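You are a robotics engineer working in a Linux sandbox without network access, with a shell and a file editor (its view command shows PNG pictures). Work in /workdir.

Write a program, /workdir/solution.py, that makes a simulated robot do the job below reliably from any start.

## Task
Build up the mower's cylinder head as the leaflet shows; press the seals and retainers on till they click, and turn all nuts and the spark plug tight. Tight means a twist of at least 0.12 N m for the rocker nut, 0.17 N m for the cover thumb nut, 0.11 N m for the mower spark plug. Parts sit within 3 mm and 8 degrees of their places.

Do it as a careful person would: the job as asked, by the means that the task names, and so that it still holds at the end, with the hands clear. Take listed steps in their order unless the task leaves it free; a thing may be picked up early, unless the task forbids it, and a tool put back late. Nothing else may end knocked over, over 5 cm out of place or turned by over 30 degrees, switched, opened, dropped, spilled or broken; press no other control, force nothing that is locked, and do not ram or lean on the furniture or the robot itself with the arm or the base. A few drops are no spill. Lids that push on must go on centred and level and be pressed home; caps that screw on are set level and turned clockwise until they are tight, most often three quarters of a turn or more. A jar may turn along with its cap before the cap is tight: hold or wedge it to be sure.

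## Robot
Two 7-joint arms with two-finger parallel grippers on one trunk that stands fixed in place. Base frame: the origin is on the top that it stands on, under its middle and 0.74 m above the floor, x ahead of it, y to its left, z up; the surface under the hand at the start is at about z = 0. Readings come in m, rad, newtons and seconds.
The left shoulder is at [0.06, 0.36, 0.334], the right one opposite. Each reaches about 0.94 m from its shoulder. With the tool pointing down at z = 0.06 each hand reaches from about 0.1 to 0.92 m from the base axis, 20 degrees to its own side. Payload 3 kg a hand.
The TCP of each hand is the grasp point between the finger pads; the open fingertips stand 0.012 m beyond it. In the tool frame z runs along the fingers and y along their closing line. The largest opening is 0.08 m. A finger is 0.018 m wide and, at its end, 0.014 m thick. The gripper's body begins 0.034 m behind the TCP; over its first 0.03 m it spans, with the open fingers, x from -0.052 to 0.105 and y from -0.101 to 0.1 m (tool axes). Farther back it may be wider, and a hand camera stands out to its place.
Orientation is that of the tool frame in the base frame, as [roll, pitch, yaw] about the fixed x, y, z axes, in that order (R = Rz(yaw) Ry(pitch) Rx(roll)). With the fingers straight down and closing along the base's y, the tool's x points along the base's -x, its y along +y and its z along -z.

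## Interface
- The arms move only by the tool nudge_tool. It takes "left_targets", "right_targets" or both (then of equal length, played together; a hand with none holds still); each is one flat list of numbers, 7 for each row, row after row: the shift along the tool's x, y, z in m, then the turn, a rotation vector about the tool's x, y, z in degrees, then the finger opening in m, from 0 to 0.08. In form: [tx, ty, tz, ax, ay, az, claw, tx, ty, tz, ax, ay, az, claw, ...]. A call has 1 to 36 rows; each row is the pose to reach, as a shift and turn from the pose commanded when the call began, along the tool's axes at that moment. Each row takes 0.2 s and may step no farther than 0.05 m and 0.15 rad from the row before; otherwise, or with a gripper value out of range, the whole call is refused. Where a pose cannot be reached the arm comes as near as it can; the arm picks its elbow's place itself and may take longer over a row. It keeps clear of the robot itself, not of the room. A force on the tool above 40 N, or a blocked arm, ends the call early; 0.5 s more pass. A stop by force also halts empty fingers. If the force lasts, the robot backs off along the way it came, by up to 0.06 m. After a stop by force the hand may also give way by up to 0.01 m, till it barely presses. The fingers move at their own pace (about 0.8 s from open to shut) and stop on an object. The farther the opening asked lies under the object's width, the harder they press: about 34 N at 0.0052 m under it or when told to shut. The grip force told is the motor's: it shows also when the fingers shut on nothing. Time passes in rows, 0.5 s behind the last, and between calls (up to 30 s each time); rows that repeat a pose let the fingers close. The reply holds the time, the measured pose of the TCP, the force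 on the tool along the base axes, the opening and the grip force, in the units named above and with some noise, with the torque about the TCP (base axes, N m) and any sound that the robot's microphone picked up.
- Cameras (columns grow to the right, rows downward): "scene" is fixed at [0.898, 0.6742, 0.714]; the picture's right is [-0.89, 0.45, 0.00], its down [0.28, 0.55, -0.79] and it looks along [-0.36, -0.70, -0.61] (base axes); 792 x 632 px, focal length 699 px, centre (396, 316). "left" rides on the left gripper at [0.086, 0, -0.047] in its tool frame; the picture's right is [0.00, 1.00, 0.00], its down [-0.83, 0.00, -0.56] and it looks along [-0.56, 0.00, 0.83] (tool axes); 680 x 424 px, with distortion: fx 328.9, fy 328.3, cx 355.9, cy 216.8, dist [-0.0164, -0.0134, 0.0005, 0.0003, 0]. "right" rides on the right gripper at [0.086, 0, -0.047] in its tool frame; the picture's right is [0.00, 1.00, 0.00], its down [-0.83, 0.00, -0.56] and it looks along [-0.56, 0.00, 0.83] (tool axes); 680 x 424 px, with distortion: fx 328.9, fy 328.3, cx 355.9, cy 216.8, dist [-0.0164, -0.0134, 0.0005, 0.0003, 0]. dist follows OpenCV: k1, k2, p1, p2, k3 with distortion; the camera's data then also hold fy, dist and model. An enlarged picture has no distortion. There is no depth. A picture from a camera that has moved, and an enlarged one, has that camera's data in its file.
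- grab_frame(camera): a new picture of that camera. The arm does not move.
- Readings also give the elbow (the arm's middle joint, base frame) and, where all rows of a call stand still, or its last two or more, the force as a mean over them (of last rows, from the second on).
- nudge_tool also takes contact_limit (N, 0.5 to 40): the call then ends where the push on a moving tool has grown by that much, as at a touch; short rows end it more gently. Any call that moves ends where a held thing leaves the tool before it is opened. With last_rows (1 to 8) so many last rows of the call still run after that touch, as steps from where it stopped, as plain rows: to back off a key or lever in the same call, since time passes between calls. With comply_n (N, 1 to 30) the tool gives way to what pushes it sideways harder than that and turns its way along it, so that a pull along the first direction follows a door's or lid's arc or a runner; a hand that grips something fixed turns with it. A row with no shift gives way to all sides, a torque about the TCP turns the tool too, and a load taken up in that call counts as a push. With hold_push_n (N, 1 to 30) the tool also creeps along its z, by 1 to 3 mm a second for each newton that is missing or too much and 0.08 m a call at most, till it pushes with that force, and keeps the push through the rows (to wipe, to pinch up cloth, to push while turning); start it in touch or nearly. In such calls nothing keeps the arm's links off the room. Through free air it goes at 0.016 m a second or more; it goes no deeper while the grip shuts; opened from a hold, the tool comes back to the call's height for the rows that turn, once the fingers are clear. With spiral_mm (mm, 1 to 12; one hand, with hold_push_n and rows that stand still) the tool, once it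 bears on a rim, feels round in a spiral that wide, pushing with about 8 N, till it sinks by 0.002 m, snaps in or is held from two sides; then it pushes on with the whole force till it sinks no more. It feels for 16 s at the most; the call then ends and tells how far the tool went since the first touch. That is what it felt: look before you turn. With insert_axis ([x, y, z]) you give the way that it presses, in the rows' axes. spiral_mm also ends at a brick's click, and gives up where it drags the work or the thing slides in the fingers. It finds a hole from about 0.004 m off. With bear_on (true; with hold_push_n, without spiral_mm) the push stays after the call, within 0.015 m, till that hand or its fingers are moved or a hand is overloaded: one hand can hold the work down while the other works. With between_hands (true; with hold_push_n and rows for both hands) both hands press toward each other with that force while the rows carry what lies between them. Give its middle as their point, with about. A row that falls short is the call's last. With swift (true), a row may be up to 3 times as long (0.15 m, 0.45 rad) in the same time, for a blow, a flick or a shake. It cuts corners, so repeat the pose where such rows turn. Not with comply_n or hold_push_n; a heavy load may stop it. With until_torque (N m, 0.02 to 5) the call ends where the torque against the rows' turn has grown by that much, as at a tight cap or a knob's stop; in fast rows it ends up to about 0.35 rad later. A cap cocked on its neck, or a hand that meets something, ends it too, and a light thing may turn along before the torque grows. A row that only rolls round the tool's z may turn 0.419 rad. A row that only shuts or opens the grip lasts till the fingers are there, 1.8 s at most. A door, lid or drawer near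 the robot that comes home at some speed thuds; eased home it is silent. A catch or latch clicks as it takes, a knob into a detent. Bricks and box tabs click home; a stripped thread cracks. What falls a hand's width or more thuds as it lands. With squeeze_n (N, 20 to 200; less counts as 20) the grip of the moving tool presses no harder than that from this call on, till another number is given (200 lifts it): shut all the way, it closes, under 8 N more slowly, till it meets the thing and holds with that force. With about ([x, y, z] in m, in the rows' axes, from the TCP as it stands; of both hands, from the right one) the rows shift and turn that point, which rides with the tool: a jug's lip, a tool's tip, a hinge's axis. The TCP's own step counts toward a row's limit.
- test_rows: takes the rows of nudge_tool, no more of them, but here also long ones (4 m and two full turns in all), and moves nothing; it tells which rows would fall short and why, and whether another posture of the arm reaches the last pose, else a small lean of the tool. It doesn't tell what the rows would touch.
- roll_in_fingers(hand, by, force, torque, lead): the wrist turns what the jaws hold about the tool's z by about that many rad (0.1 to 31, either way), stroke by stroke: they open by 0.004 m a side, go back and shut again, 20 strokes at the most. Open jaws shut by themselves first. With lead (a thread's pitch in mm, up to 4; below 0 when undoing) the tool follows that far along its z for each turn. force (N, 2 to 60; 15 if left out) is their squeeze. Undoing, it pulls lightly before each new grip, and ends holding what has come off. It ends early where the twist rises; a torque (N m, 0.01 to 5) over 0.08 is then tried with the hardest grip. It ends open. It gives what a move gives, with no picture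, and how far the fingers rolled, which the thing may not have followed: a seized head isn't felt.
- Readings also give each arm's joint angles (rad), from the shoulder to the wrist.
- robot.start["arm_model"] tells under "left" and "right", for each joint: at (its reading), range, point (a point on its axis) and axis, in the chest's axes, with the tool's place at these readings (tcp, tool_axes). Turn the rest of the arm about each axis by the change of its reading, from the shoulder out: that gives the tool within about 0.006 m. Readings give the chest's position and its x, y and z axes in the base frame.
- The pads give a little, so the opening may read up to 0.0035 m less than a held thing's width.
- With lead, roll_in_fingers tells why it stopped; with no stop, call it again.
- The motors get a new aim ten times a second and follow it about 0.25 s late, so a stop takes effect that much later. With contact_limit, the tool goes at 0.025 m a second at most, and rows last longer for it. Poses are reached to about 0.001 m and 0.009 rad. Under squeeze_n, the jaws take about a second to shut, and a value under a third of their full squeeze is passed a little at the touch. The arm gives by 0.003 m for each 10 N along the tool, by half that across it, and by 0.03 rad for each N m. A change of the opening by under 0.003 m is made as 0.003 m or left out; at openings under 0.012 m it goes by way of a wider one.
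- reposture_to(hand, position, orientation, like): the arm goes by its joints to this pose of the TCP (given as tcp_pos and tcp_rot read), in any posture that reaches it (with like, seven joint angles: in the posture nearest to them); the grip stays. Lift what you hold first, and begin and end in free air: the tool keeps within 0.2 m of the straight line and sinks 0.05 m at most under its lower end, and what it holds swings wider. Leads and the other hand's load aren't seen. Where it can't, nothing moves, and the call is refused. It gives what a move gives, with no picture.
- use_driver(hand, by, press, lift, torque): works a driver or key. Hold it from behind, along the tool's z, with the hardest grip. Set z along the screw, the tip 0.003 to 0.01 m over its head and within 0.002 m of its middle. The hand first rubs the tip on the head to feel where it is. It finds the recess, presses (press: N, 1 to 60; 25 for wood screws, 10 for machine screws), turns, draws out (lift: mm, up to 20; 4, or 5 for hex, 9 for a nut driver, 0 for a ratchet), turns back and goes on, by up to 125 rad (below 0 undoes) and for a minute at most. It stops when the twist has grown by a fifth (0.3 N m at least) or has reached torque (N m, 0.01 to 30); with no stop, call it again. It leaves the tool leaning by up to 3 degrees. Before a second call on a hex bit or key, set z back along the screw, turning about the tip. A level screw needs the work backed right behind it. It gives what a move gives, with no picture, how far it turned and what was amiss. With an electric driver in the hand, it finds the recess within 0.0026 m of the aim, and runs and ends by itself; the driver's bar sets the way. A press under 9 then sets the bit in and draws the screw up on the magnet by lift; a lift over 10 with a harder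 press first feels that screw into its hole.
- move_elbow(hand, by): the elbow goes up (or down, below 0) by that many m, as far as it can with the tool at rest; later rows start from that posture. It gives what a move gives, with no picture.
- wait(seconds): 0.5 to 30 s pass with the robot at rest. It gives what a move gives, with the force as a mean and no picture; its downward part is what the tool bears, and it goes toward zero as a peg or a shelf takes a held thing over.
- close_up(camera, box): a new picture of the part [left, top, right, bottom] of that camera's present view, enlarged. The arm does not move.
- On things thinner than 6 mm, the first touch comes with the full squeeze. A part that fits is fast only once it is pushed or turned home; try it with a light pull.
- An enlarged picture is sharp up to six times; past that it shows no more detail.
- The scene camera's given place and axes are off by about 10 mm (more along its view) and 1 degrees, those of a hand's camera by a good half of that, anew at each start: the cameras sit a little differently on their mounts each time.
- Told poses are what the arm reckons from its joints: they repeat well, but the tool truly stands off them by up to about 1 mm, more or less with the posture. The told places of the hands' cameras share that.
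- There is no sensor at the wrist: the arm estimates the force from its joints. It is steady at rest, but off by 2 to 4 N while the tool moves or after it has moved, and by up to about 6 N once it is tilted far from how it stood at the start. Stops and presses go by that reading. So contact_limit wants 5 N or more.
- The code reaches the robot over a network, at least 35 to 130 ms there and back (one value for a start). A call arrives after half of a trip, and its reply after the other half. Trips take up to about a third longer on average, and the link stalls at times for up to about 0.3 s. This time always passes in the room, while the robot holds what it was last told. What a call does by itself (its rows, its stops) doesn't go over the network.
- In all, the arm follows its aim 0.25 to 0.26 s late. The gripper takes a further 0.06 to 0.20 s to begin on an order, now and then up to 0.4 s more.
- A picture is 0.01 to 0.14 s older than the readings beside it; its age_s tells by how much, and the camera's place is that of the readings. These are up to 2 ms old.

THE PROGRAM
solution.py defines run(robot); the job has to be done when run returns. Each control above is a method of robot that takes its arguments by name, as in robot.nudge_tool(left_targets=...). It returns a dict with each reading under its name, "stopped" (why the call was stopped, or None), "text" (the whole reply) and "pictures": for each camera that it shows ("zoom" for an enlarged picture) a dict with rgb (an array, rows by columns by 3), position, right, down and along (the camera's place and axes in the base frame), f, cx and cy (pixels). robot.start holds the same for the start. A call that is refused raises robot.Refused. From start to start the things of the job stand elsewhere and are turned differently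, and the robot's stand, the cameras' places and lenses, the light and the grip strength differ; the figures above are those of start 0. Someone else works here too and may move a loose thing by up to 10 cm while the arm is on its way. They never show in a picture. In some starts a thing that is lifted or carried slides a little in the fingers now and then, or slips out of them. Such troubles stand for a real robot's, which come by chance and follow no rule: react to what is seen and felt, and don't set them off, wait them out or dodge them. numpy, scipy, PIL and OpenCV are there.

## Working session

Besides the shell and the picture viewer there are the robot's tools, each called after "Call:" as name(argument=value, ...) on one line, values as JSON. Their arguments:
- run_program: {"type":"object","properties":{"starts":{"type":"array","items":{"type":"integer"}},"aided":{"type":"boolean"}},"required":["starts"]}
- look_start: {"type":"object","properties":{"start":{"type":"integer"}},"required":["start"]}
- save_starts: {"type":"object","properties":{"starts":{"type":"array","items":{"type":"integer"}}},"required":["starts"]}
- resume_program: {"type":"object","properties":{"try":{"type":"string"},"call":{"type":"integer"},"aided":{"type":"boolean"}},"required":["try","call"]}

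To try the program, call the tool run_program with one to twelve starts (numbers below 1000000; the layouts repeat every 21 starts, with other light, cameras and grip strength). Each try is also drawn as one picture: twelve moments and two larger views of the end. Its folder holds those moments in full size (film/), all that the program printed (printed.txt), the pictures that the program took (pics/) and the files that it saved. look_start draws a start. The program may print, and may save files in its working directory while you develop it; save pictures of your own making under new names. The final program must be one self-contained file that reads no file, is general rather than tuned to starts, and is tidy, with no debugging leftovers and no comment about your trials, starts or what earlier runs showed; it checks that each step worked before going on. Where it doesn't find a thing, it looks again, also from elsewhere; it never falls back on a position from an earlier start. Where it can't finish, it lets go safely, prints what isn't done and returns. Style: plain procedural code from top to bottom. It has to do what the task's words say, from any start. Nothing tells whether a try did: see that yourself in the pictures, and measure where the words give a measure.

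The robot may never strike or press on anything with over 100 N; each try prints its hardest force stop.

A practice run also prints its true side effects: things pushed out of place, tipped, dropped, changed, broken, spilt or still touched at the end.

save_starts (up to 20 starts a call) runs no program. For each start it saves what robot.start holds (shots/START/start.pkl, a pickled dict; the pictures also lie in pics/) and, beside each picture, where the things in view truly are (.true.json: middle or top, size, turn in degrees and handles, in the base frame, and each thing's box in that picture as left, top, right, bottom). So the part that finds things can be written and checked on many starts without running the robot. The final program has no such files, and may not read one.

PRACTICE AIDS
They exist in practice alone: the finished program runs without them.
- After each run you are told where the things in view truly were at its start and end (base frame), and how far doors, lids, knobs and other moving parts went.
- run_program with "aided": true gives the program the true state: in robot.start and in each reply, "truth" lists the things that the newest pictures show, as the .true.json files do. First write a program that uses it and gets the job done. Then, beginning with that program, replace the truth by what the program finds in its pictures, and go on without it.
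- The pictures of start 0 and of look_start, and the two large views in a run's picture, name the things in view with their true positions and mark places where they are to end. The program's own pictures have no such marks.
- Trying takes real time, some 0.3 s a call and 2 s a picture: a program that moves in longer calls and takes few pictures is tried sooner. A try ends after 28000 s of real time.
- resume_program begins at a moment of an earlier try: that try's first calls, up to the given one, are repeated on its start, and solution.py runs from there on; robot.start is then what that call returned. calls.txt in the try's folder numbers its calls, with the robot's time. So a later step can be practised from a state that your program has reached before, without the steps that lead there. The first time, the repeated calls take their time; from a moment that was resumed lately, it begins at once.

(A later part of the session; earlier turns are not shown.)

```bash
cd /workdir && for s in 211 212 213 214 215 216 217 218 219 220 221 225; do echo == $s; grep -E "LETGO|  truth|FAILED|DONE (gasket|cover)|examined (gasket|cover)" runs/032_start$s/log.txt | cut -c1-170 | uniq -f3 | head -42; done
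```

```text
== 211
  85    128   208   truth [([637, 226, 6], 65.0, 0, [0, 12]), ([385, 66, 97], -178.0, 0, [91, 103])]
 170    242   405 LETGO retainer 10 14 [384.7 66.3 186.6]
 172    244   408   truth [([528, 183, 5], 114.0, 0, [0, 11]), ([399, 102, 90], -119.0, 180, [85, 96])]
 201    295   486   truth [([528, 183, 5], 114.0, 0, [0, 11]), ([402, 102, 90], -121.0, 180, [85, 96])]
 474    756  1219   truth [([406, 180, 8], -72.0, 180, [0, 15]), ([415, 66, 146], 74.0, 0, [139, 154])]
 619   1050  1643 LETGO gasket 5 14 [468.1 -129.2 184.8]
 621   1052  1645   truth [([412, -164, 10], 93.0, 5, [0, 21])]
 629   1065  1679 examined gasket 1088.08 [412.6 -162.9 10.9] 5.41
 635   1085  1719 examined gasket 1075.17 [412.8 -163.0 11.0] 5.46
 645   1105  1747 LETGO gasket 7 11 [468.7 40.2 162.1]
 647   1106  1751   truth [([414, 23, 135], 91.0, 26, [94, 177])]
 663   1130  1806 examined gasket 588.97 [415.4 22.9 135.5] 25.56
 670   1152  1839 examined gasket 544.45 [414.9 23.4 134.3] 25.41
 677   1176  1893 examined gasket 633.50 [415.3 23.0 135.6] 25.61
 686   1195  1925   truth [([414, 23, 180], 91.0, 26, [138, 221])]
 698   1218  1957 examined gasket 1101.41 [529.6 265.0 4.1] 0.00
 707   1237  1983   truth [([548, 256, 2], 132.0, 0, [0, 4])]
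 715   1248  2011 examined gasket 1104.23 [548.8 256.2 3.7] 0.00
 722   1269  2049 examined gasket 1119.81 [549.6 255.9 3.3] 0.00
 741   1312  2133 examined gasket 1079.14 [555.2 -183.6 2.3] 0.00
 756   1340  2180 DONE gasket [([415, 39, 87], -90.0, 0, [85, 89])]
 762   1350  2204 examined cover 503.28 [607.0 -384.9 48.8] 0.00
 770   1368  2231 LETGO cover 10 16 [449.4 -37.2 266.0]
 772   1369  2234   truth [([1405, -268, -690], -13.0, 169, [-756, -624])]
 782   1385  2269 examined cover -487.80 [438.8 93.4 68.0] 15.57
 792   1411  2312 examined cover -104.20 [439.7 12.1 58.4] 8.79
 799   1432  2346 examined cover -63.45 [205.2 92.6 59.8] 7.14
 806   1452  2385 examined cover -449.92 [427.3 110.4 84.0] 63.52
 812   1471  2417 examined cover -24.69 [436.7 78.8 55.4] 4.27
 828   1500  2470 examined cover -94.42 [453.5 29.6 57.5] 6.62
 835   1519  2502 examined cover -230.21 [434.4 82.0 56.4] 4.54
 841   1538  2535 examined cover -239.44 [434.2 84.0 57.2] 5.61
 847   1558  2571 examined cover -169.22 [198.0 102.2 60.7] 7.19
 864   1590  2631 examined cover -102.91 [438.8 13.0 59.4] 9.80
 871   1609  2667 examined cover -415.29 [426.3 112.6 83.2] 63.91
 877   1627  2697 examined cover -78.23 [436.7 74.7 57.0] 5.52
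 884   1648  2738 examined cover -247.46 [219.3 105.6 76.2] 22.91
 901   1680  2796 examined cover -81.00 [435.6 9.2 53.4] 3.43
 908   1699  2833 examined cover -23.93 [435.5 79.2 55.0] 3.59
 914   1719  2873 examined cover -382.44 [430.4 123.4 98.7] 68.60
 921   1739  2913 examined cover -71.73 [199.2 105.4 54.5] 3.97
 938   1770  2975 examined cover -71.40 [435.9 11.0 55.2] 4.83
== 212
 163    283   456 LETGO spring 6 15 [430.3 91.8 202.6]
 165    284   459   truth [([386, 66, 100], -114.0, 0, [85, 115]), ([436, 116, 100], 106.0, 0, [85, 115])]
 369    613   995   truth [([600, 181, 13], -139.0, 141, [-3, 28]), ([412, 66, 134], 90.0, 0, [124, 143])]
 570   1076  1668 LETGO gasket 8 29 [426.5 -219.2 183.5]
 572   1078  1671   truth [([458, -208, 11], 143.0, 8, [0, 22])]
 580   1090  1703 examined gasket 1079.78 [458.1 -208.7 10.8] 7.83
 586   1109  1740 examined gasket 1067.41 [457.7 -208.6 10.8] 7.81
 592   1135  1807 examined gasket 1082.54 [457.7 -208.7 10.8] 8.10
 602   1164  1858   truth [([346, 231, 2], -154.0, 180, [0, 5])]
 612   1181  1890 examined gasket 1040.63 [346.1 231.8 2.4] 0.00
 619   1204  1932 examined gasket 908.41 [346.8 231.2 1.8] 0.00
 626   1236  1988 examined gasket 809.13 [346.9 230.9 2.9] 0.00
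 628   1246  2001   truth [([346, 231, 2], -154.0, 180, [0, 4])]
 635   1261  2032 examined gasket 785.45 [346.9 231.2 1.8] 0.00
 642   1292  2083 examined gasket 876.04 [347.0 230.9 2.7] 0.00
 644   1302  2103   truth [([346, 231, 2], -154.0, 180, [0, 4])]
 651   1318  2142 examined gasket 778.37 [347.1 230.9 2.6] 0.00
 658   1346  2198 examined gasket 833.35 [346.8 230.8 3.0] 0.00
 660   1357  2215   truth [([346, 231, 2], -154.0, 180, [0, 4])]
 667   1373  2246 examined gasket 823.00 [347.0 230.7 2.7] 0.00
 674   1401  2297 examined gasket 856.37 [346.9 231.0 2.4] 0.00
 676   1413  2318   truth [([346, 231, 2], -154.0, 180, [0, 4])]
 683   1429  2356 examined gasket 874.60 [347.1 230.8 3.1] 0.00
 690   1458  2411 examined gasket 795.17 [346.9 230.7 3.0] 0.00
 692   1469  2426   truth [([346, 231, 2], -154.0, 180, [0, 4])]
 714   1503  2497 examined gasket -594.63 [416.8 -306.8 1.8] 0.00
 723   1527  2538 examined gasket 545.97 [347.1 230.5 4.4] 0.00
 724   1527  2584   truth [([346, 231, 2], -154.0, 180, [0, 4])]
 731   1566  2617 examined gasket 542.53 [347.0 230.6 4.3] 0.00
 732   1566  2660   truth [([346, 231, 2], -154.0, 180, [0, 4])]
 732   1566  2660 FAILED gasket the gasket could not be fitted [([346, 231, 2], -154.0, 180, [0, 4])]
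 746   1610  2698 LETGO cover 3 13 [550.3 -192.4 265.5]
 748   1611  2702   truth [([587, -252, 49], 103.0, 0, [0, 97])]
 756   1624  2728 examined cover 473.05 [587.2 -252.7 48.3] 0.00
 762   1641  2765 examined cover 466.66 [587.1 -252.9 48.3] 0.00
 779   1670  2815 DONE cover [([416, 41, 134], 90.0, 0, [85, 182])]
 921   2042  3397 LETGO plug 12 18 [509.2 39.8 251.9]
 923   2043  3400   truth [([495, 118, 18], -159.0, 90, [3, 34])]
 977   2146  3548   truth [([606, 164, 10], -144.0, 90, [-5, 26])]
== 213
 152    251   411   truth [([638, 146, 5], 72.0, 0, [0, 11]), ([580, 163, 5], 78.0, 0, [0, 11])]
 275    430   711 LETGO rocker 5 14 [438.7 283.9 186.5]
 277    432   714   truth [([566, 309, 10], 105.0, 0, [0, 19]), ([437, 353, 11], -156.0, 90, [-3, 26])]
 531    984  1526 LETGO gasket 6 13 [470.1 -47.3 184.0]
 533    986  1529   truth [([390, -119, 10], 115.0, 6, [-2, 23])]
 542   1002  1556 examined gasket 844.06 [388.5 -118.9 10.5] 5.40
 549   1024  1600 examined gasket 1097.79 [388.9 -119.3 11.8] 5.17
 555   1045  1645 examined gasket 1084.43 [388.9 -119.3 11.3] 5.61
 563   1062  1677   truth [([389, -118, 55], 115.0, 6, [43, 68])]
 572   1084  1722 examined gasket 1099.88 [388.4 -120.0 11.1] 5.26
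 578   1104  1767 examined gasket 1066.73 [388.8 -119.9 11.7] 5.60
 588   1125  1799 LETGO gasket 3 10 [454.3 -29.2 195.0]
 590   1126  1802   truth [([396, -106, 47], 112.0, 36, [-19, 113])]
 600   1144  1844 examined gasket 603.48 [394.7 -105.9 46.8] 35.49
 607   1167  1880 examined gasket 874.49 [395.2 -106.4 46.8] 35.57
 621   1192  1917 DONE gasket [([415, 39, 87], 90.0, 0, [85, 89])]
 628   1204  1952 examined cover 502.14 [604.9 -385.4 48.7] 0.00
 636   1222  1968 LETGO cover 7 16 [499.9 -153.8 264.9]
 638   1224  1970   truth [([564, -160, 65], 90.0, 13, [-7, 137])]
 646   1236  1992 examined cover 213.09 [563.6 -161.1 64.7] 12.86
 652   1253  2014 examined cover 325.01 [563.8 -160.8 64.4] 12.59
 667   1280  2047 DONE cover [([415, 40, 138], 90.0, 0, [89, 186])]
 779   1545  2688   truth [([415, -40, 109], -30.0, 0, [93, 125]), ([630, -95, 10], 101.0, 81, [-5, 26])]
 809   1601  2857   truth [([415, -40, 109], -27.0, 0, [93, 125]), ([637, -94, 16], 90.0, 0, [0, 32])]
 840   1658  3082 LETGO thumb nut 10 14 [413.7 119.6 192.5]
 842   1659  3089   truth [([415, -40, 109], -27.0, 0, [93, 125]), ([426, 107, 109], 79.0, 0, [93, 125])]
1022   2031  4321   truth [([415, -40, 109], -26.0, 0, [93, 125]), ([434, 100, 109], 79.0, 0, [93, 125])]
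1239   2460  5578 FAILED thumb nut no thumb nut is to be found [([415, -40, 109], -26.0, 0, [93, 125]), ([434, 100, 109], 79.0, 0, [93, 125])]
== 214
 155    222   365   truth [([527, 94, 5], 79.0, 0, [0, 11]), ([527, 142, 5], 62.0, 0, [0, 11])]
 199    284   463 LETGO retainer 4 15 [488.6 34.5 186.2]
 201    285   466   truth [([498, 81, 5], -89.0, 180, [0, 11]), ([385, -34, 118], 134.0, 0, [112, 123])]
 372    531   869   truth [([418, 157, 12], -140.0, 91, [-2, 26]), ([413, -34, 134], 90.0, 1, [124, 144])]
 525    848  1339   truth [([421, 154, 11], 141.0, 90, [-5, 26]), ([413, -34, 134], 90.0, 1, [124, 144])]
 729   1321  2097 LETGO gasket 3 13 [459.0 -277.4 184.4]
 731   1322  2100   truth [([420, -334, 18], 57.0, 0, [16, 20])]
 739   1335  2128 examined gasket 1079.19 [420.1 -334.1 18.9] 0.00
 745   1353  2166 examined gasket 1090.33 [420.1 -334.1 18.9] 0.00
 755   1374  2196 LETGO gasket 7 13 [471.7 -104.3 185.4]
 757   1376  2200   truth [([428, -161, 58], 48.0, 47, [-23, 140])]
 771   1395  2246 examined gasket 665.16 [427.8 -161.0 58.8] 47.08
 777   1413  2279 examined gasket 666.38 [427.8 -160.8 58.7] 46.87
 783   1433  2322 examined gasket 742.00 [427.6 -160.7 58.6] 46.86
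 801   1471  2394 examined gasket 1087.69 [504.1 -485.3 2.9] 0.00
 810   1486  2420   truth [([485, -481, 2], 78.0, 0, [0, 5])]
 819   1499  2449 examined gasket 1063.01 [485.2 -480.8 2.6] 0.00
 825   1517  2477 examined gasket 1020.45 [485.2 -480.8 3.4] 0.00
 839   1540  2519 DONE gasket [([415, -60, 87], 90.0, 0, [85, 89])]
 851   1561  2559 LETGO cover 11 13 [414.9 -59.8 258.9]
 853   1562  2562   truth [([415, -59, 138], 90.0, 0, [89, 186])]
 857   1565  2568 DONE cover [([415, -59, 138], 90.0, 0, [89, 186])]
 948   1777  3079 LETGO thumb nut 4 13 [522.6 -100.4 236.0]
 950   1778  3084   truth [([553, -134, 16], 111.0, 0, [0, 32]), ([415, -140, 109], 11.0, 0, [93, 125])]
== 215
  61    103   159 LETGO seal 8 14 [436.8 85.9 187.2]
  63    104   162   truth [([489, 148, 6], 60.0, 0, [0, 12]), ([509, 199, 7], -51.0, 94, [-3, 17])]
 547   1002  1592 LETGO gasket 11 13 [471.9 39.0 125.0]
 549   1003  1594   truth [([416, 40, 96], 89.0, 6, [83, 110])]
 553   1007  1600 DONE gasket [([416, 40, 96], 89.0, 6, [83, 110])]
 559   1017  1634 examined cover 545.99 [605.7 -359.9 49.3] 0.00
 569   1038  1661 LETGO cover 13 15 [415.7 39.6 261.2]
 571   1040  1664   truth [([415, 39, 138], 90.0, 0, [89, 186])]
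 575   1042  1670 DONE cover [([415, 39, 138], 90.0, 0, [89, 186])]
 593   1072  1727 LETGO thumb nut 10 13 [415.5 -37.9 148.7]
 595   1073  1730   truth [([415, -40, 115], 138.0, 0, [99, 131]), ([467, -77, 16], 114.0, 0, [0, 32])]
== 216
 276    407   671 LETGO rocker 7 14 [467.1 90.0 186.7]
 278    408   674   truth [([588, 244, 10], 86.0, 0, [0, 19]), ([482, 131, 10], 88.0, 0, [0, 19])]
 468    829  1309 LETGO gasket 6 14 [451.5 -192.2 185.1]
 470    830  1312   truth [([395, -243, 14], 68.0, 3, [8, 21])]
 478    843  1331 examined gasket 1094.29 [394.9 -243.5 15.4] 2.98
 484    860  1355 examined gasket 1108.60 [395.1 -243.2 15.4] 3.52
 492    877  1374 LETGO gasket 3 11 [457.1 -181.6 184.2]
 494    878  1377   truth [([381, -220, 10], 119.0, 5, [-2, 23])]
 502    891  1397 examined gasket 1076.93 [381.2 -220.4 11.5] 5.80
 508    910  1426 examined gasket 1066.21 [381.3 -220.2 11.6] 5.40
 515    931  1462 examined gasket 1038.12 [381.2 -220.3 12.4] 5.27
 533    970  1532 examined gasket 953.10 [480.0 -535.2 3.1] 0.00
 549   1001  1579 DONE gasket [([415, -60, 87], -90.0, 0, [85, 89])]
 562   1023  1614 LETGO cover 8 14 [455.3 -128.7 264.7]
 564   1024  1617   truth [([541, -215, 57], 99.0, 6, [-4, 118])]
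 572   1037  1648 examined cover 329.68 [541.3 -215.3 57.1] 6.21
 578   1055  1683 examined cover 473.96 [541.0 -215.4 57.4] 6.45
 593   1082  1730 DONE cover [([416, -60, 138], 90.0, 0, [89, 186])]
 614   1113  1784 LETGO thumb nut 4 12 [542.8 -168.3 236.6]
 616   1114  1787   truth [([547, -218, 10], 43.0, 80, [-8, 29]), ([592, -180, 16], 89.0, 0, [0, 32])]
== 217
 269    375   639   truth [([543, 344, 10], 88.0, 0, [0, 19]), ([623, 411, 10], 91.0, 0, [0, 19])]
 285    397   670 LETGO rocker 12 14 [415.9 65.8 173.6]
 287    398   673   truth [([543, 344, 10], 88.0, 0, [0, 19]), ([413, 64, 146], 90.0, 32, [132, 160])]
 309    429   719   truth [([543, 344, 10], 88.0, 0, [0, 19]), ([421, 63, 155], 49.0, 72, [130, 180])]
 564    975  1534 LETGO gasket 10 14 [472.2 39.6 155.8]
 566    976  1536   truth [([414, 21, 140], 83.0, 29, [88, 192])]
 578    996  1592 examined gasket 1093.67 [579.4 -458.6 3.8] 0.00
 587   1016  1620 LETGO gasket 10 18 [510.7 -84.8 184.1]
 589   1018  1624   truth [([470, -123, 7], 89.0, 3, [0, 14])]
 597   1030  1661 examined gasket 1114.04 [470.0 -123.3 8.5] 2.59
 603   1049  1705 examined gasket 1095.04 [470.1 -123.3 8.3] 2.78
 618   1073  1746 DONE gasket [([415, 41, 87], 90.0, 0, [85, 89])]
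 625   1085  1783 examined cover 492.81 [605.0 -210.7 49.2] 0.00
 635   1104  1807 LETGO cover 8 12 [415.2 40.6 264.8]
 637   1105  1810   truth [([637, -250, 53], -27.0, 118, [-51, 157])]
 641   1108  1815 DONE cover []
 789   1474  2313 LETGO plug 5 18 [439.6 320.8 252.5]
 791   1475  2317   truth [([401, 323, 10], 152.0, 90, [-5, 26])]
== 218
 155    228   380   truth [([503, 116, 5], 73.0, 0, [0, 11]), ([552, 150, 5], 93.0, 0, [0, 11])]
 246    348   590 LETGO pushrod 9 16 [437.0 10.4 257.6]
 248    348   593   truth [([420, 153, 55], 88.0, 2, [8, 102]), ([501, 9, 11], -108.0, 90, [6, 16])]
 307    482   863   truth [([432, -35, 149], 150.0, 12, [103, 196]), ([501, 9, 11], -108.0, 90, [6, 16])]
 323    539   962   truth [([377, 173, 3], -169.0, 90, [-1, 7]), ([501, 9, 11], -108.0, 90, [6, 16])]
 418    839  1477 FAILED pushrod the pushrod could not be fitted [([377, 173, 3], -169.0, 90, [-1, 7]), ([501, 9, 11], -108.0, 90, [6, 16])]
 480   1010  1809   truth [([377, 173, 3], -169.0, 90, [-1, 7]), ([501, 9, 11], -108.0, 90, [6, 16])]
 549   1385  2583 FAILED pushrod the pushrod could not be fitted [([377, 173, 3], -169.0, 90, [-1, 7]), ([501, 9, 11], -108.0, 90, [6, 16])]
 699   1756  3212 LETGO gasket 10 13 [471.0 -59.1 125.1]
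 701   1757  3215   truth [([400, -56, 102], 96.0, 10, [87, 116])]
 709   1766  3230 DONE gasket [([393, -56, 98], 95.0, 16, [77, 119])]
 722   1786  3257 LETGO cover 12 14 [415.4 -59.1 259.9]
 724   1787  3260   truth [([398, -57, 150], 94.0, 13, [86, 215])]
 738   1806  3301 examined cover -628.44 [342.3 -75.8 85.9] 78.91
 747   1831  3340 examined cover -512.73 [375.4 -33.5 81.9] 78.12
 753   1850  3368 examined cover -419.71 [366.2 -46.1 74.2] 73.16
 759   1872  3401 examined cover -677.39 [379.9 -70.0 106.6] 101.12
 766   1893  3432 examined cover -508.41 [287.4 2.5 84.0] 90.77
 786   1927  3477 examined cover -543.87 [389.3 -97.2 98.3] 97.42
 793   1947  3501 examined cover -458.51 [370.9 -43.1 85.0] 82.11
 800   1966  3523 examined cover -475.78 [376.7 -30.2 79.9] 65.68
 806   1985  3549 examined cover -486.70 [371.3 -43.7 79.6] 79.57
 824   2022  3595 examined cover -527.26 [366.9 -46.4 75.7] 79.35
 831   2042  3620 examined cover -632.92 [374.5 -89.3 89.7] 89.88
 838   2063  3644 examined cover -511.99 [378.6 -33.3 89.0] 94.70
 846   2082  3670 examined cover -413.49 [373.7 -81.0 84.1] 82.61
 863   2116  3712 examined cover -566.71 [374.4 -35.6 83.4] 76.87
 870   2137  3738 examined cover -532.50 [372.3 -81.0 87.8] 75.01
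 878   2158  3766 examined cover -533.08 [288.3 6.7 76.3] 91.58
 885   2179  3791 examined cover -498.26 [383.2 -27.7 88.5] 85.12
 903   2213  3834 examined cover -544.18 [366.8 -46.4 76.8] 78.62
 910   2233  3858 examined cover -582.70 [377.8 -86.9 84.7] 92.50
 917   2252  3883 examined cover -509.18 [383.1 -36.0 87.5] 77.93
 923   2271  3906 examined cover -417.46 [306.9 16.5 83.3] 83.99
 924   2271  3911   truth [([398, -57, 150], 94.0, 13, [86, 215])]
 941   2304  3950 examined cover -570.44 [378.3 -30.8 84.7] 78.95
 948   2323  3974 examined cover -428.35 [360.2 -78.3 82.8] 85.15
 955   2344  3997 examined cover -468.99 [368.0 -52.0 87.7] 93.54
 963   2364  4024 examined cover -366.99 [373.9 -87.8 84.1] 86.57
 980   2399  4068 examined cover -609.34 [375.7 -35.2 85.1] 83.12
 986   2418  4092 examined cover -588.49 [386.7 -15.8 86.5] 68.59
 993   2439  4116 examined cover -574.61 [362.5 -51.8 91.4] 91.41
== 219
  85    133   206   truth [([385, -34, 97], 163.0, 0, [91, 103]), ([676, 162, 6], 75.0, 0, [0, 12])]
 150    226   363 LETGO spring 6 15 [517.5 -22.5 202.0]
 152    227   367   truth [([385, -34, 100], 143.0, 0, [85, 115]), ([487, 17, 20], 16.0, 90, [4, 35])]
 505    907  1445 LETGO gasket 10 13 [471.3 -58.9 124.6]
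 507    908  1449   truth [([408, -54, 104], 95.0, 6, [94, 113])]
 521    928  1488 examined gasket 533.12 [407.8 -54.0 101.7] 16.32
 527    948  1521 examined gasket 538.69 [407.8 -53.9 101.9] 16.26
 533    975  1577 examined gasket 532.88 [407.8 -54.0 101.9] 16.44
 544   1004  1641   truth [([542, 137, 18], -153.0, 168, [-6, 43])]
 554   1021  1674 examined gasket 1086.15 [543.8 140.2 3.6] 0.00
 561   1043  1720 examined gasket 892.64 [544.6 139.6 4.3] 0.00
 570   1059  1742   truth [([544, 140, 2], -153.0, 180, [0, 4])]
 579   1074  1772 examined gasket 1093.81 [544.2 140.0 2.9] 0.00
 586   1095  1812 examined gasket 841.00 [544.2 140.1 4.3] 0.00
 594   1113  1839 LETGO gasket 7 14 [494.2 -22.1 186.3]
 596   1114  1841   truth [([495, 54, 49], -142.0, 148, [-7, 106])]
 611   1137  1883 examined gasket 447.00 [494.5 53.7 49.6] 32.00
 618   1159  1926 examined gasket 521.65 [495.1 53.7 49.2] 31.73
 628   1180  1950   truth [([485, 56, 50], -136.0, 148, [-5, 106])]
 637   1194  1971 examined gasket 1081.52 [485.2 56.5 51.3] 32.29
 644   1216  2004 examined gasket 416.52 [485.3 56.3 50.7] 32.32
 657   1242  2037 DONE gasket [([415, -60, 87], -90.0, 180, [85, 89])]
 668   1262  2063 LETGO cover 12 14 [414.6 -59.4 260.8]
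 670   1263  2065   truth [([398, -54, 148], 89.0, 13, [87, 209])]
 684   1282  2102 examined cover 286.99 [398.7 -53.8 147.7] 12.24
 690   1301  2142 examined cover 313.07 [398.6 -53.7 147.7] 12.44
 706   1328  2189 DONE cover [([415, -60, 138], 90.0, 0, [89, 186])]
 864   1719  3086 LETGO plug 14 20 [509.2 -59.4 251.8]
 866   1720  3089   truth [([545, -32, 12], -66.0, 84, [-7, 31])]
 951   1981  3544 FAILED plug the plug could not be fitted [([545, -32, 12], -66.0, 84, [-7, 31])]
== 220
 119    174   274 LETGO spring 5 14 [494.6 141.3 202.0]
 121    176   277   truth [([529, 331, 12], -11.0, 90, [-4, 27]), ([600, 165, 15], 124.0, 0, [0, 30])]
 189    290   450   truth [([529, 339, 15], 20.0, 0, [0, 30]), ([600, 165, 15], 124.0, 0, [0, 30])]
 558    955  1510 LETGO gasket 11 14 [467.4 40.6 132.0]
 560    956  1512   truth [([410, 45, 103], 91.0, 14, [87, 120])]
 575    978  1550 examined gasket 524.20 [409.1 45.9 103.3] 15.20
 582    999  1592 examined gasket 507.90 [409.9 45.3 102.8] 16.26
 589   1027  1658 examined gasket 620.55 [409.2 46.0 103.3] 15.33
 600   1054  1715   truth [([418, 49, 104], 93.0, 12, [89, 119])]
 616   1083  1772 examined gasket 680.39 [417.7 49.2 104.8] 11.04
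 623   1105  1816 examined gasket 581.25 [417.8 48.5 103.8] 11.24
 637   1128  1855 DONE gasket [([415, 39, 87], 90.0, 0, [85, 89])]
 643   1138  1878 examined cover 486.80 [606.2 -386.0 48.5] 0.00
 652   1158  1903 LETGO cover 11 16 [432.0 0.3 265.4]
 654   1160  1906   truth [([552, -180, 47], 64.0, 146, [-45, 138])]
 658   1165  1912 DONE cover []
 834   1555  2519   truth [([415, -40, 109], 139.0, 0, [93, 125]), ([399, -110, -724], -132.0, 180, [-740, -708])]
1052   1974  3244 FAILED thumb nut no thumb nut is to be found [([415, -40, 109], 139.0, 0, [93, 125]), ([399, -110, -724], -132.0, 180, [-740, -708])]
== 221
 117    171   275   truth [([548, 114, 15], 84.0, 0, [0, 30]), ([394, 178, 15], 95.0, 0, [0, 30])]
 152    224   362 LETGO spring 5 15 [486.0 24.7 201.4]
 154    225   365   truth [([498, 147, 15], 88.0, 0, [0, 30]), ([386, -34, 100], -177.0, 0, [85, 115])]
 460    764  1202 LETGO gasket 11 13 [471.8 -59.4 125.1]
 462    765  1204   truth [([410, -69, 104], 89.0, 7, [95, 113])]
 476    785  1234 examined gasket 447.57 [410.8 -68.0 102.5] 16.61
 482    804  1261 examined gasket 453.04 [410.8 -68.1 103.1] 16.74
 488    830  1301 examined gasket 545.40 [410.3 -67.8 103.2] 16.59
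 495    847  1323   truth [([411, -64, 104], 90.0, 16, [85, 122])]
 509    866  1353 examined gasket 477.77 [411.5 -62.8 103.3] 16.38
 516    884  1378 examined gasket 513.97 [411.0 -63.1 103.3] 16.40
 524    898  1395 LETGO gasket 3 7 [473.2 -59.1 168.9]
 526    899  1398   truth [([419, -60, 96], 93.0, 7, [81, 111])]
 532    904  1405 DONE gasket [([419, -60, 96], 93.0, 7, [81, 111])]
 544    923  1432 LETGO cover 9 14 [434.0 -95.8 266.2]
 546    924  1434   truth [([609, -352, 52], 31.0, 100, [-16, 119])]
 561    947  1477 examined cover -333.99 [297.2 -42.4 82.9] 90.21
 571    969  1514 examined cover -657.04 [621.3 -344.5 60.0] 6.82
 577    985  1549 examined cover -889.56 [601.2 -376.0 75.8] 93.43
 584   1002  1584 examined cover -698.67 [655.4 -355.9 91.9] 43.84
 590   1021  1615 examined cover -85.20 [204.8 189.5 76.2] 109.07
 607   1052  1670 examined cover -542.67 [558.7 171.0 79.4] 28.97
 613   1068  1709 examined cover -740.27 [604.7 -364.7 100.3] 49.21
 619   1084  1741 examined cover 374.37 [609.3 -351.8 52.7] 99.33
 626   1103  1785 examined cover 253.80 [610.4 -351.4 52.9] 99.09
 627   1103  1792   truth [([609, -352, 52], 31.0, 100, [-16, 119])]
 633   1120  1814 examined cover 186.90 [610.4 -351.3 52.9] 99.06
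 634   1120  1822   truth [([609, -352, 52], 31.0, 100, [-16, 119])]
 641   1139  1857 examined cover 319.74 [610.6 -351.4 53.2] 99.01
 642   1139  1864   truth [([609, -352, 52], 31.0, 100, [-16, 119])]
 648   1156  1894 examined cover 228.71 [610.1 -351.4 52.8] 99.12
 649   1156  1901   truth [([609, -352, 52], 31.0, 100, [-16, 119])]
 656   1176  1919 examined cover 181.35 [610.4 -351.5 53.0] 99.11
 657   1176  1926   truth [([609, -352, 52], 31.0, 100, [-16, 119])]
 664   1194  1950 examined cover 209.66 [609.9 -351.6 52.9] 99.00
 665   1194  1956   truth [([609, -352, 52], 31.0, 100, [-16, 119])]
 672   1212  1984 examined cover 244.85 [610.3 -351.5 53.2] 99.04
 673   1212  1991   truth [([609, -352, 52], 31.0, 100, [-16, 119])]
 680   1231  2013 examined cover 222.95 [610.3 -351.5 52.9] 99.16
 681   1231  2019   truth [([609, -352, 52], 31.0, 100, [-16, 119])]
 688   1249  2040 examined cover 174.95 [610.4 -351.5 52.9] 99.03
 689   1249  2053   truth [([609, -352, 52], 31.0, 100, [-16, 119])]
== 225
 138    207   338   truth [([522, 257, 15], 115.0, 0, [0, 30]), ([385, 167, 100], 138.0, 0, [85, 115])]
 212    318   530 LETGO retainer 5 13 [410.9 193.6 187.4]
 214    319   533   truth [([386, 394, 5], 118.0, 0, [0, 11]), ([385, 166, 118], 106.0, 0, [112, 123])]
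 500    858  1378 LETGO gasket 11 13 [471.4 141.3 127.1]
 502    859  1381   truth [([413, 141, 96], 88.0, 6, [82, 110])]
 517    882  1414 examined gasket 713.02 [412.7 140.7 95.0] 5.89
 524    903  1440 examined gasket 626.08 [412.9 141.3 96.2] 6.03
 525    903  1579   truth [([413, 141, 96], 88.0, 6, [82, 110])]
 531    944  1609 examined gasket 634.45 [413.0 141.5 95.9] 6.04
 538    975  1689 examined gasket 698.27 [412.9 140.9 95.3] 5.87
 545   1019  1797 examined gasket 650.39 [413.0 141.5 96.5] 5.92
 552   1048  1858 examined gasket 739.95 [413.0 141.0 95.7] 5.70
 560   1094  1953 examined gasket 626.12 [413.0 141.4 95.9] 6.07
 567   1121  2006 examined gasket 710.76 [412.8 140.8 95.3] 5.93
 574   1164  2089 examined gasket 631.30 [413.0 141.4 96.1] 6.06
 581   1192  2142 examined gasket 711.78 [412.7 140.8 95.4] 5.87
 588   1233  2230 examined gasket 622.87 [412.9 141.5 95.8] 6.16
 589   1233  2359   truth [([413, 141, 96], 88.0, 6, [82, 110])]
 595   1276  2386 examined gasket 644.44 [413.0 141.3 96.2] 5.98
 602   1304  2438 examined gasket 689.62 [412.7 140.9 95.2] 5.73
 610   1349  2519 examined gasket 642.31 [413.0 141.4 96.1] 5.95
 617   1379  2578 examined gasket 712.14 [412.7 140.8 95.2] 5.84
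 624   1422  2662 examined gasket 621.40 [412.9 141.3 96.1] 5.97
 625   1422  2768   truth [([413, 141, 96], 88.0, 6, [82, 110])]
 631   1463  2796 examined gasket 648.41 [412.8 141.2 96.3] 5.94
 632   1463  2904   truth [([413, 141, 96], 88.0, 6, [82, 110])]
 638   1505  2933 examined gasket 652.33 [412.9 141.3 96.3] 5.89
 639   1505  3032   truth [([413, 141, 96], 88.0, 6, [82, 110])]
 645   1546  3060 examined gasket 668.49 [413.0 141.4 96.0] 6.02
 652   1576  3111 examined gasket 709.82 [412.7 140.9 95.5] 5.98
 659   1618  3185 examined gasket 605.88 [413.0 141.4 95.7] 6.07
 666   1649  3234 examined gasket 738.10 [412.8 140.9 95.5] 5.82
 673   1692  3299 examined gasket 624.62 [412.8 141.3 96.2] 5.97
 674   1692  3408   truth [([413, 141, 96], 88.0, 6, [82, 110])]
 681   1734  3432 examined gasket 632.41 [412.9 141.4 96.0] 5.95
 688   1762  3476 examined gasket 725.90 [412.8 140.8 95.3] 5.75
 695   1802  3532 examined gasket 628.16 [412.9 141.3 96.2] 5.93
 696   1802  3620   truth [([413, 141, 96], 88.0, 6, [82, 110])]
 702   1844  3639 examined gasket 618.94 [413.0 141.3 96.1] 5.86
 709   1872  3678 examined gasket 711.29 [412.7 141.0 95.5] 5.84
 718   1915  3738 examined gasket 633.51 [412.9 141.2 96.5] 5.98
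 725   1944  3778 examined gasket 723.24 [412.9 140.8 95.5] 5.73
```

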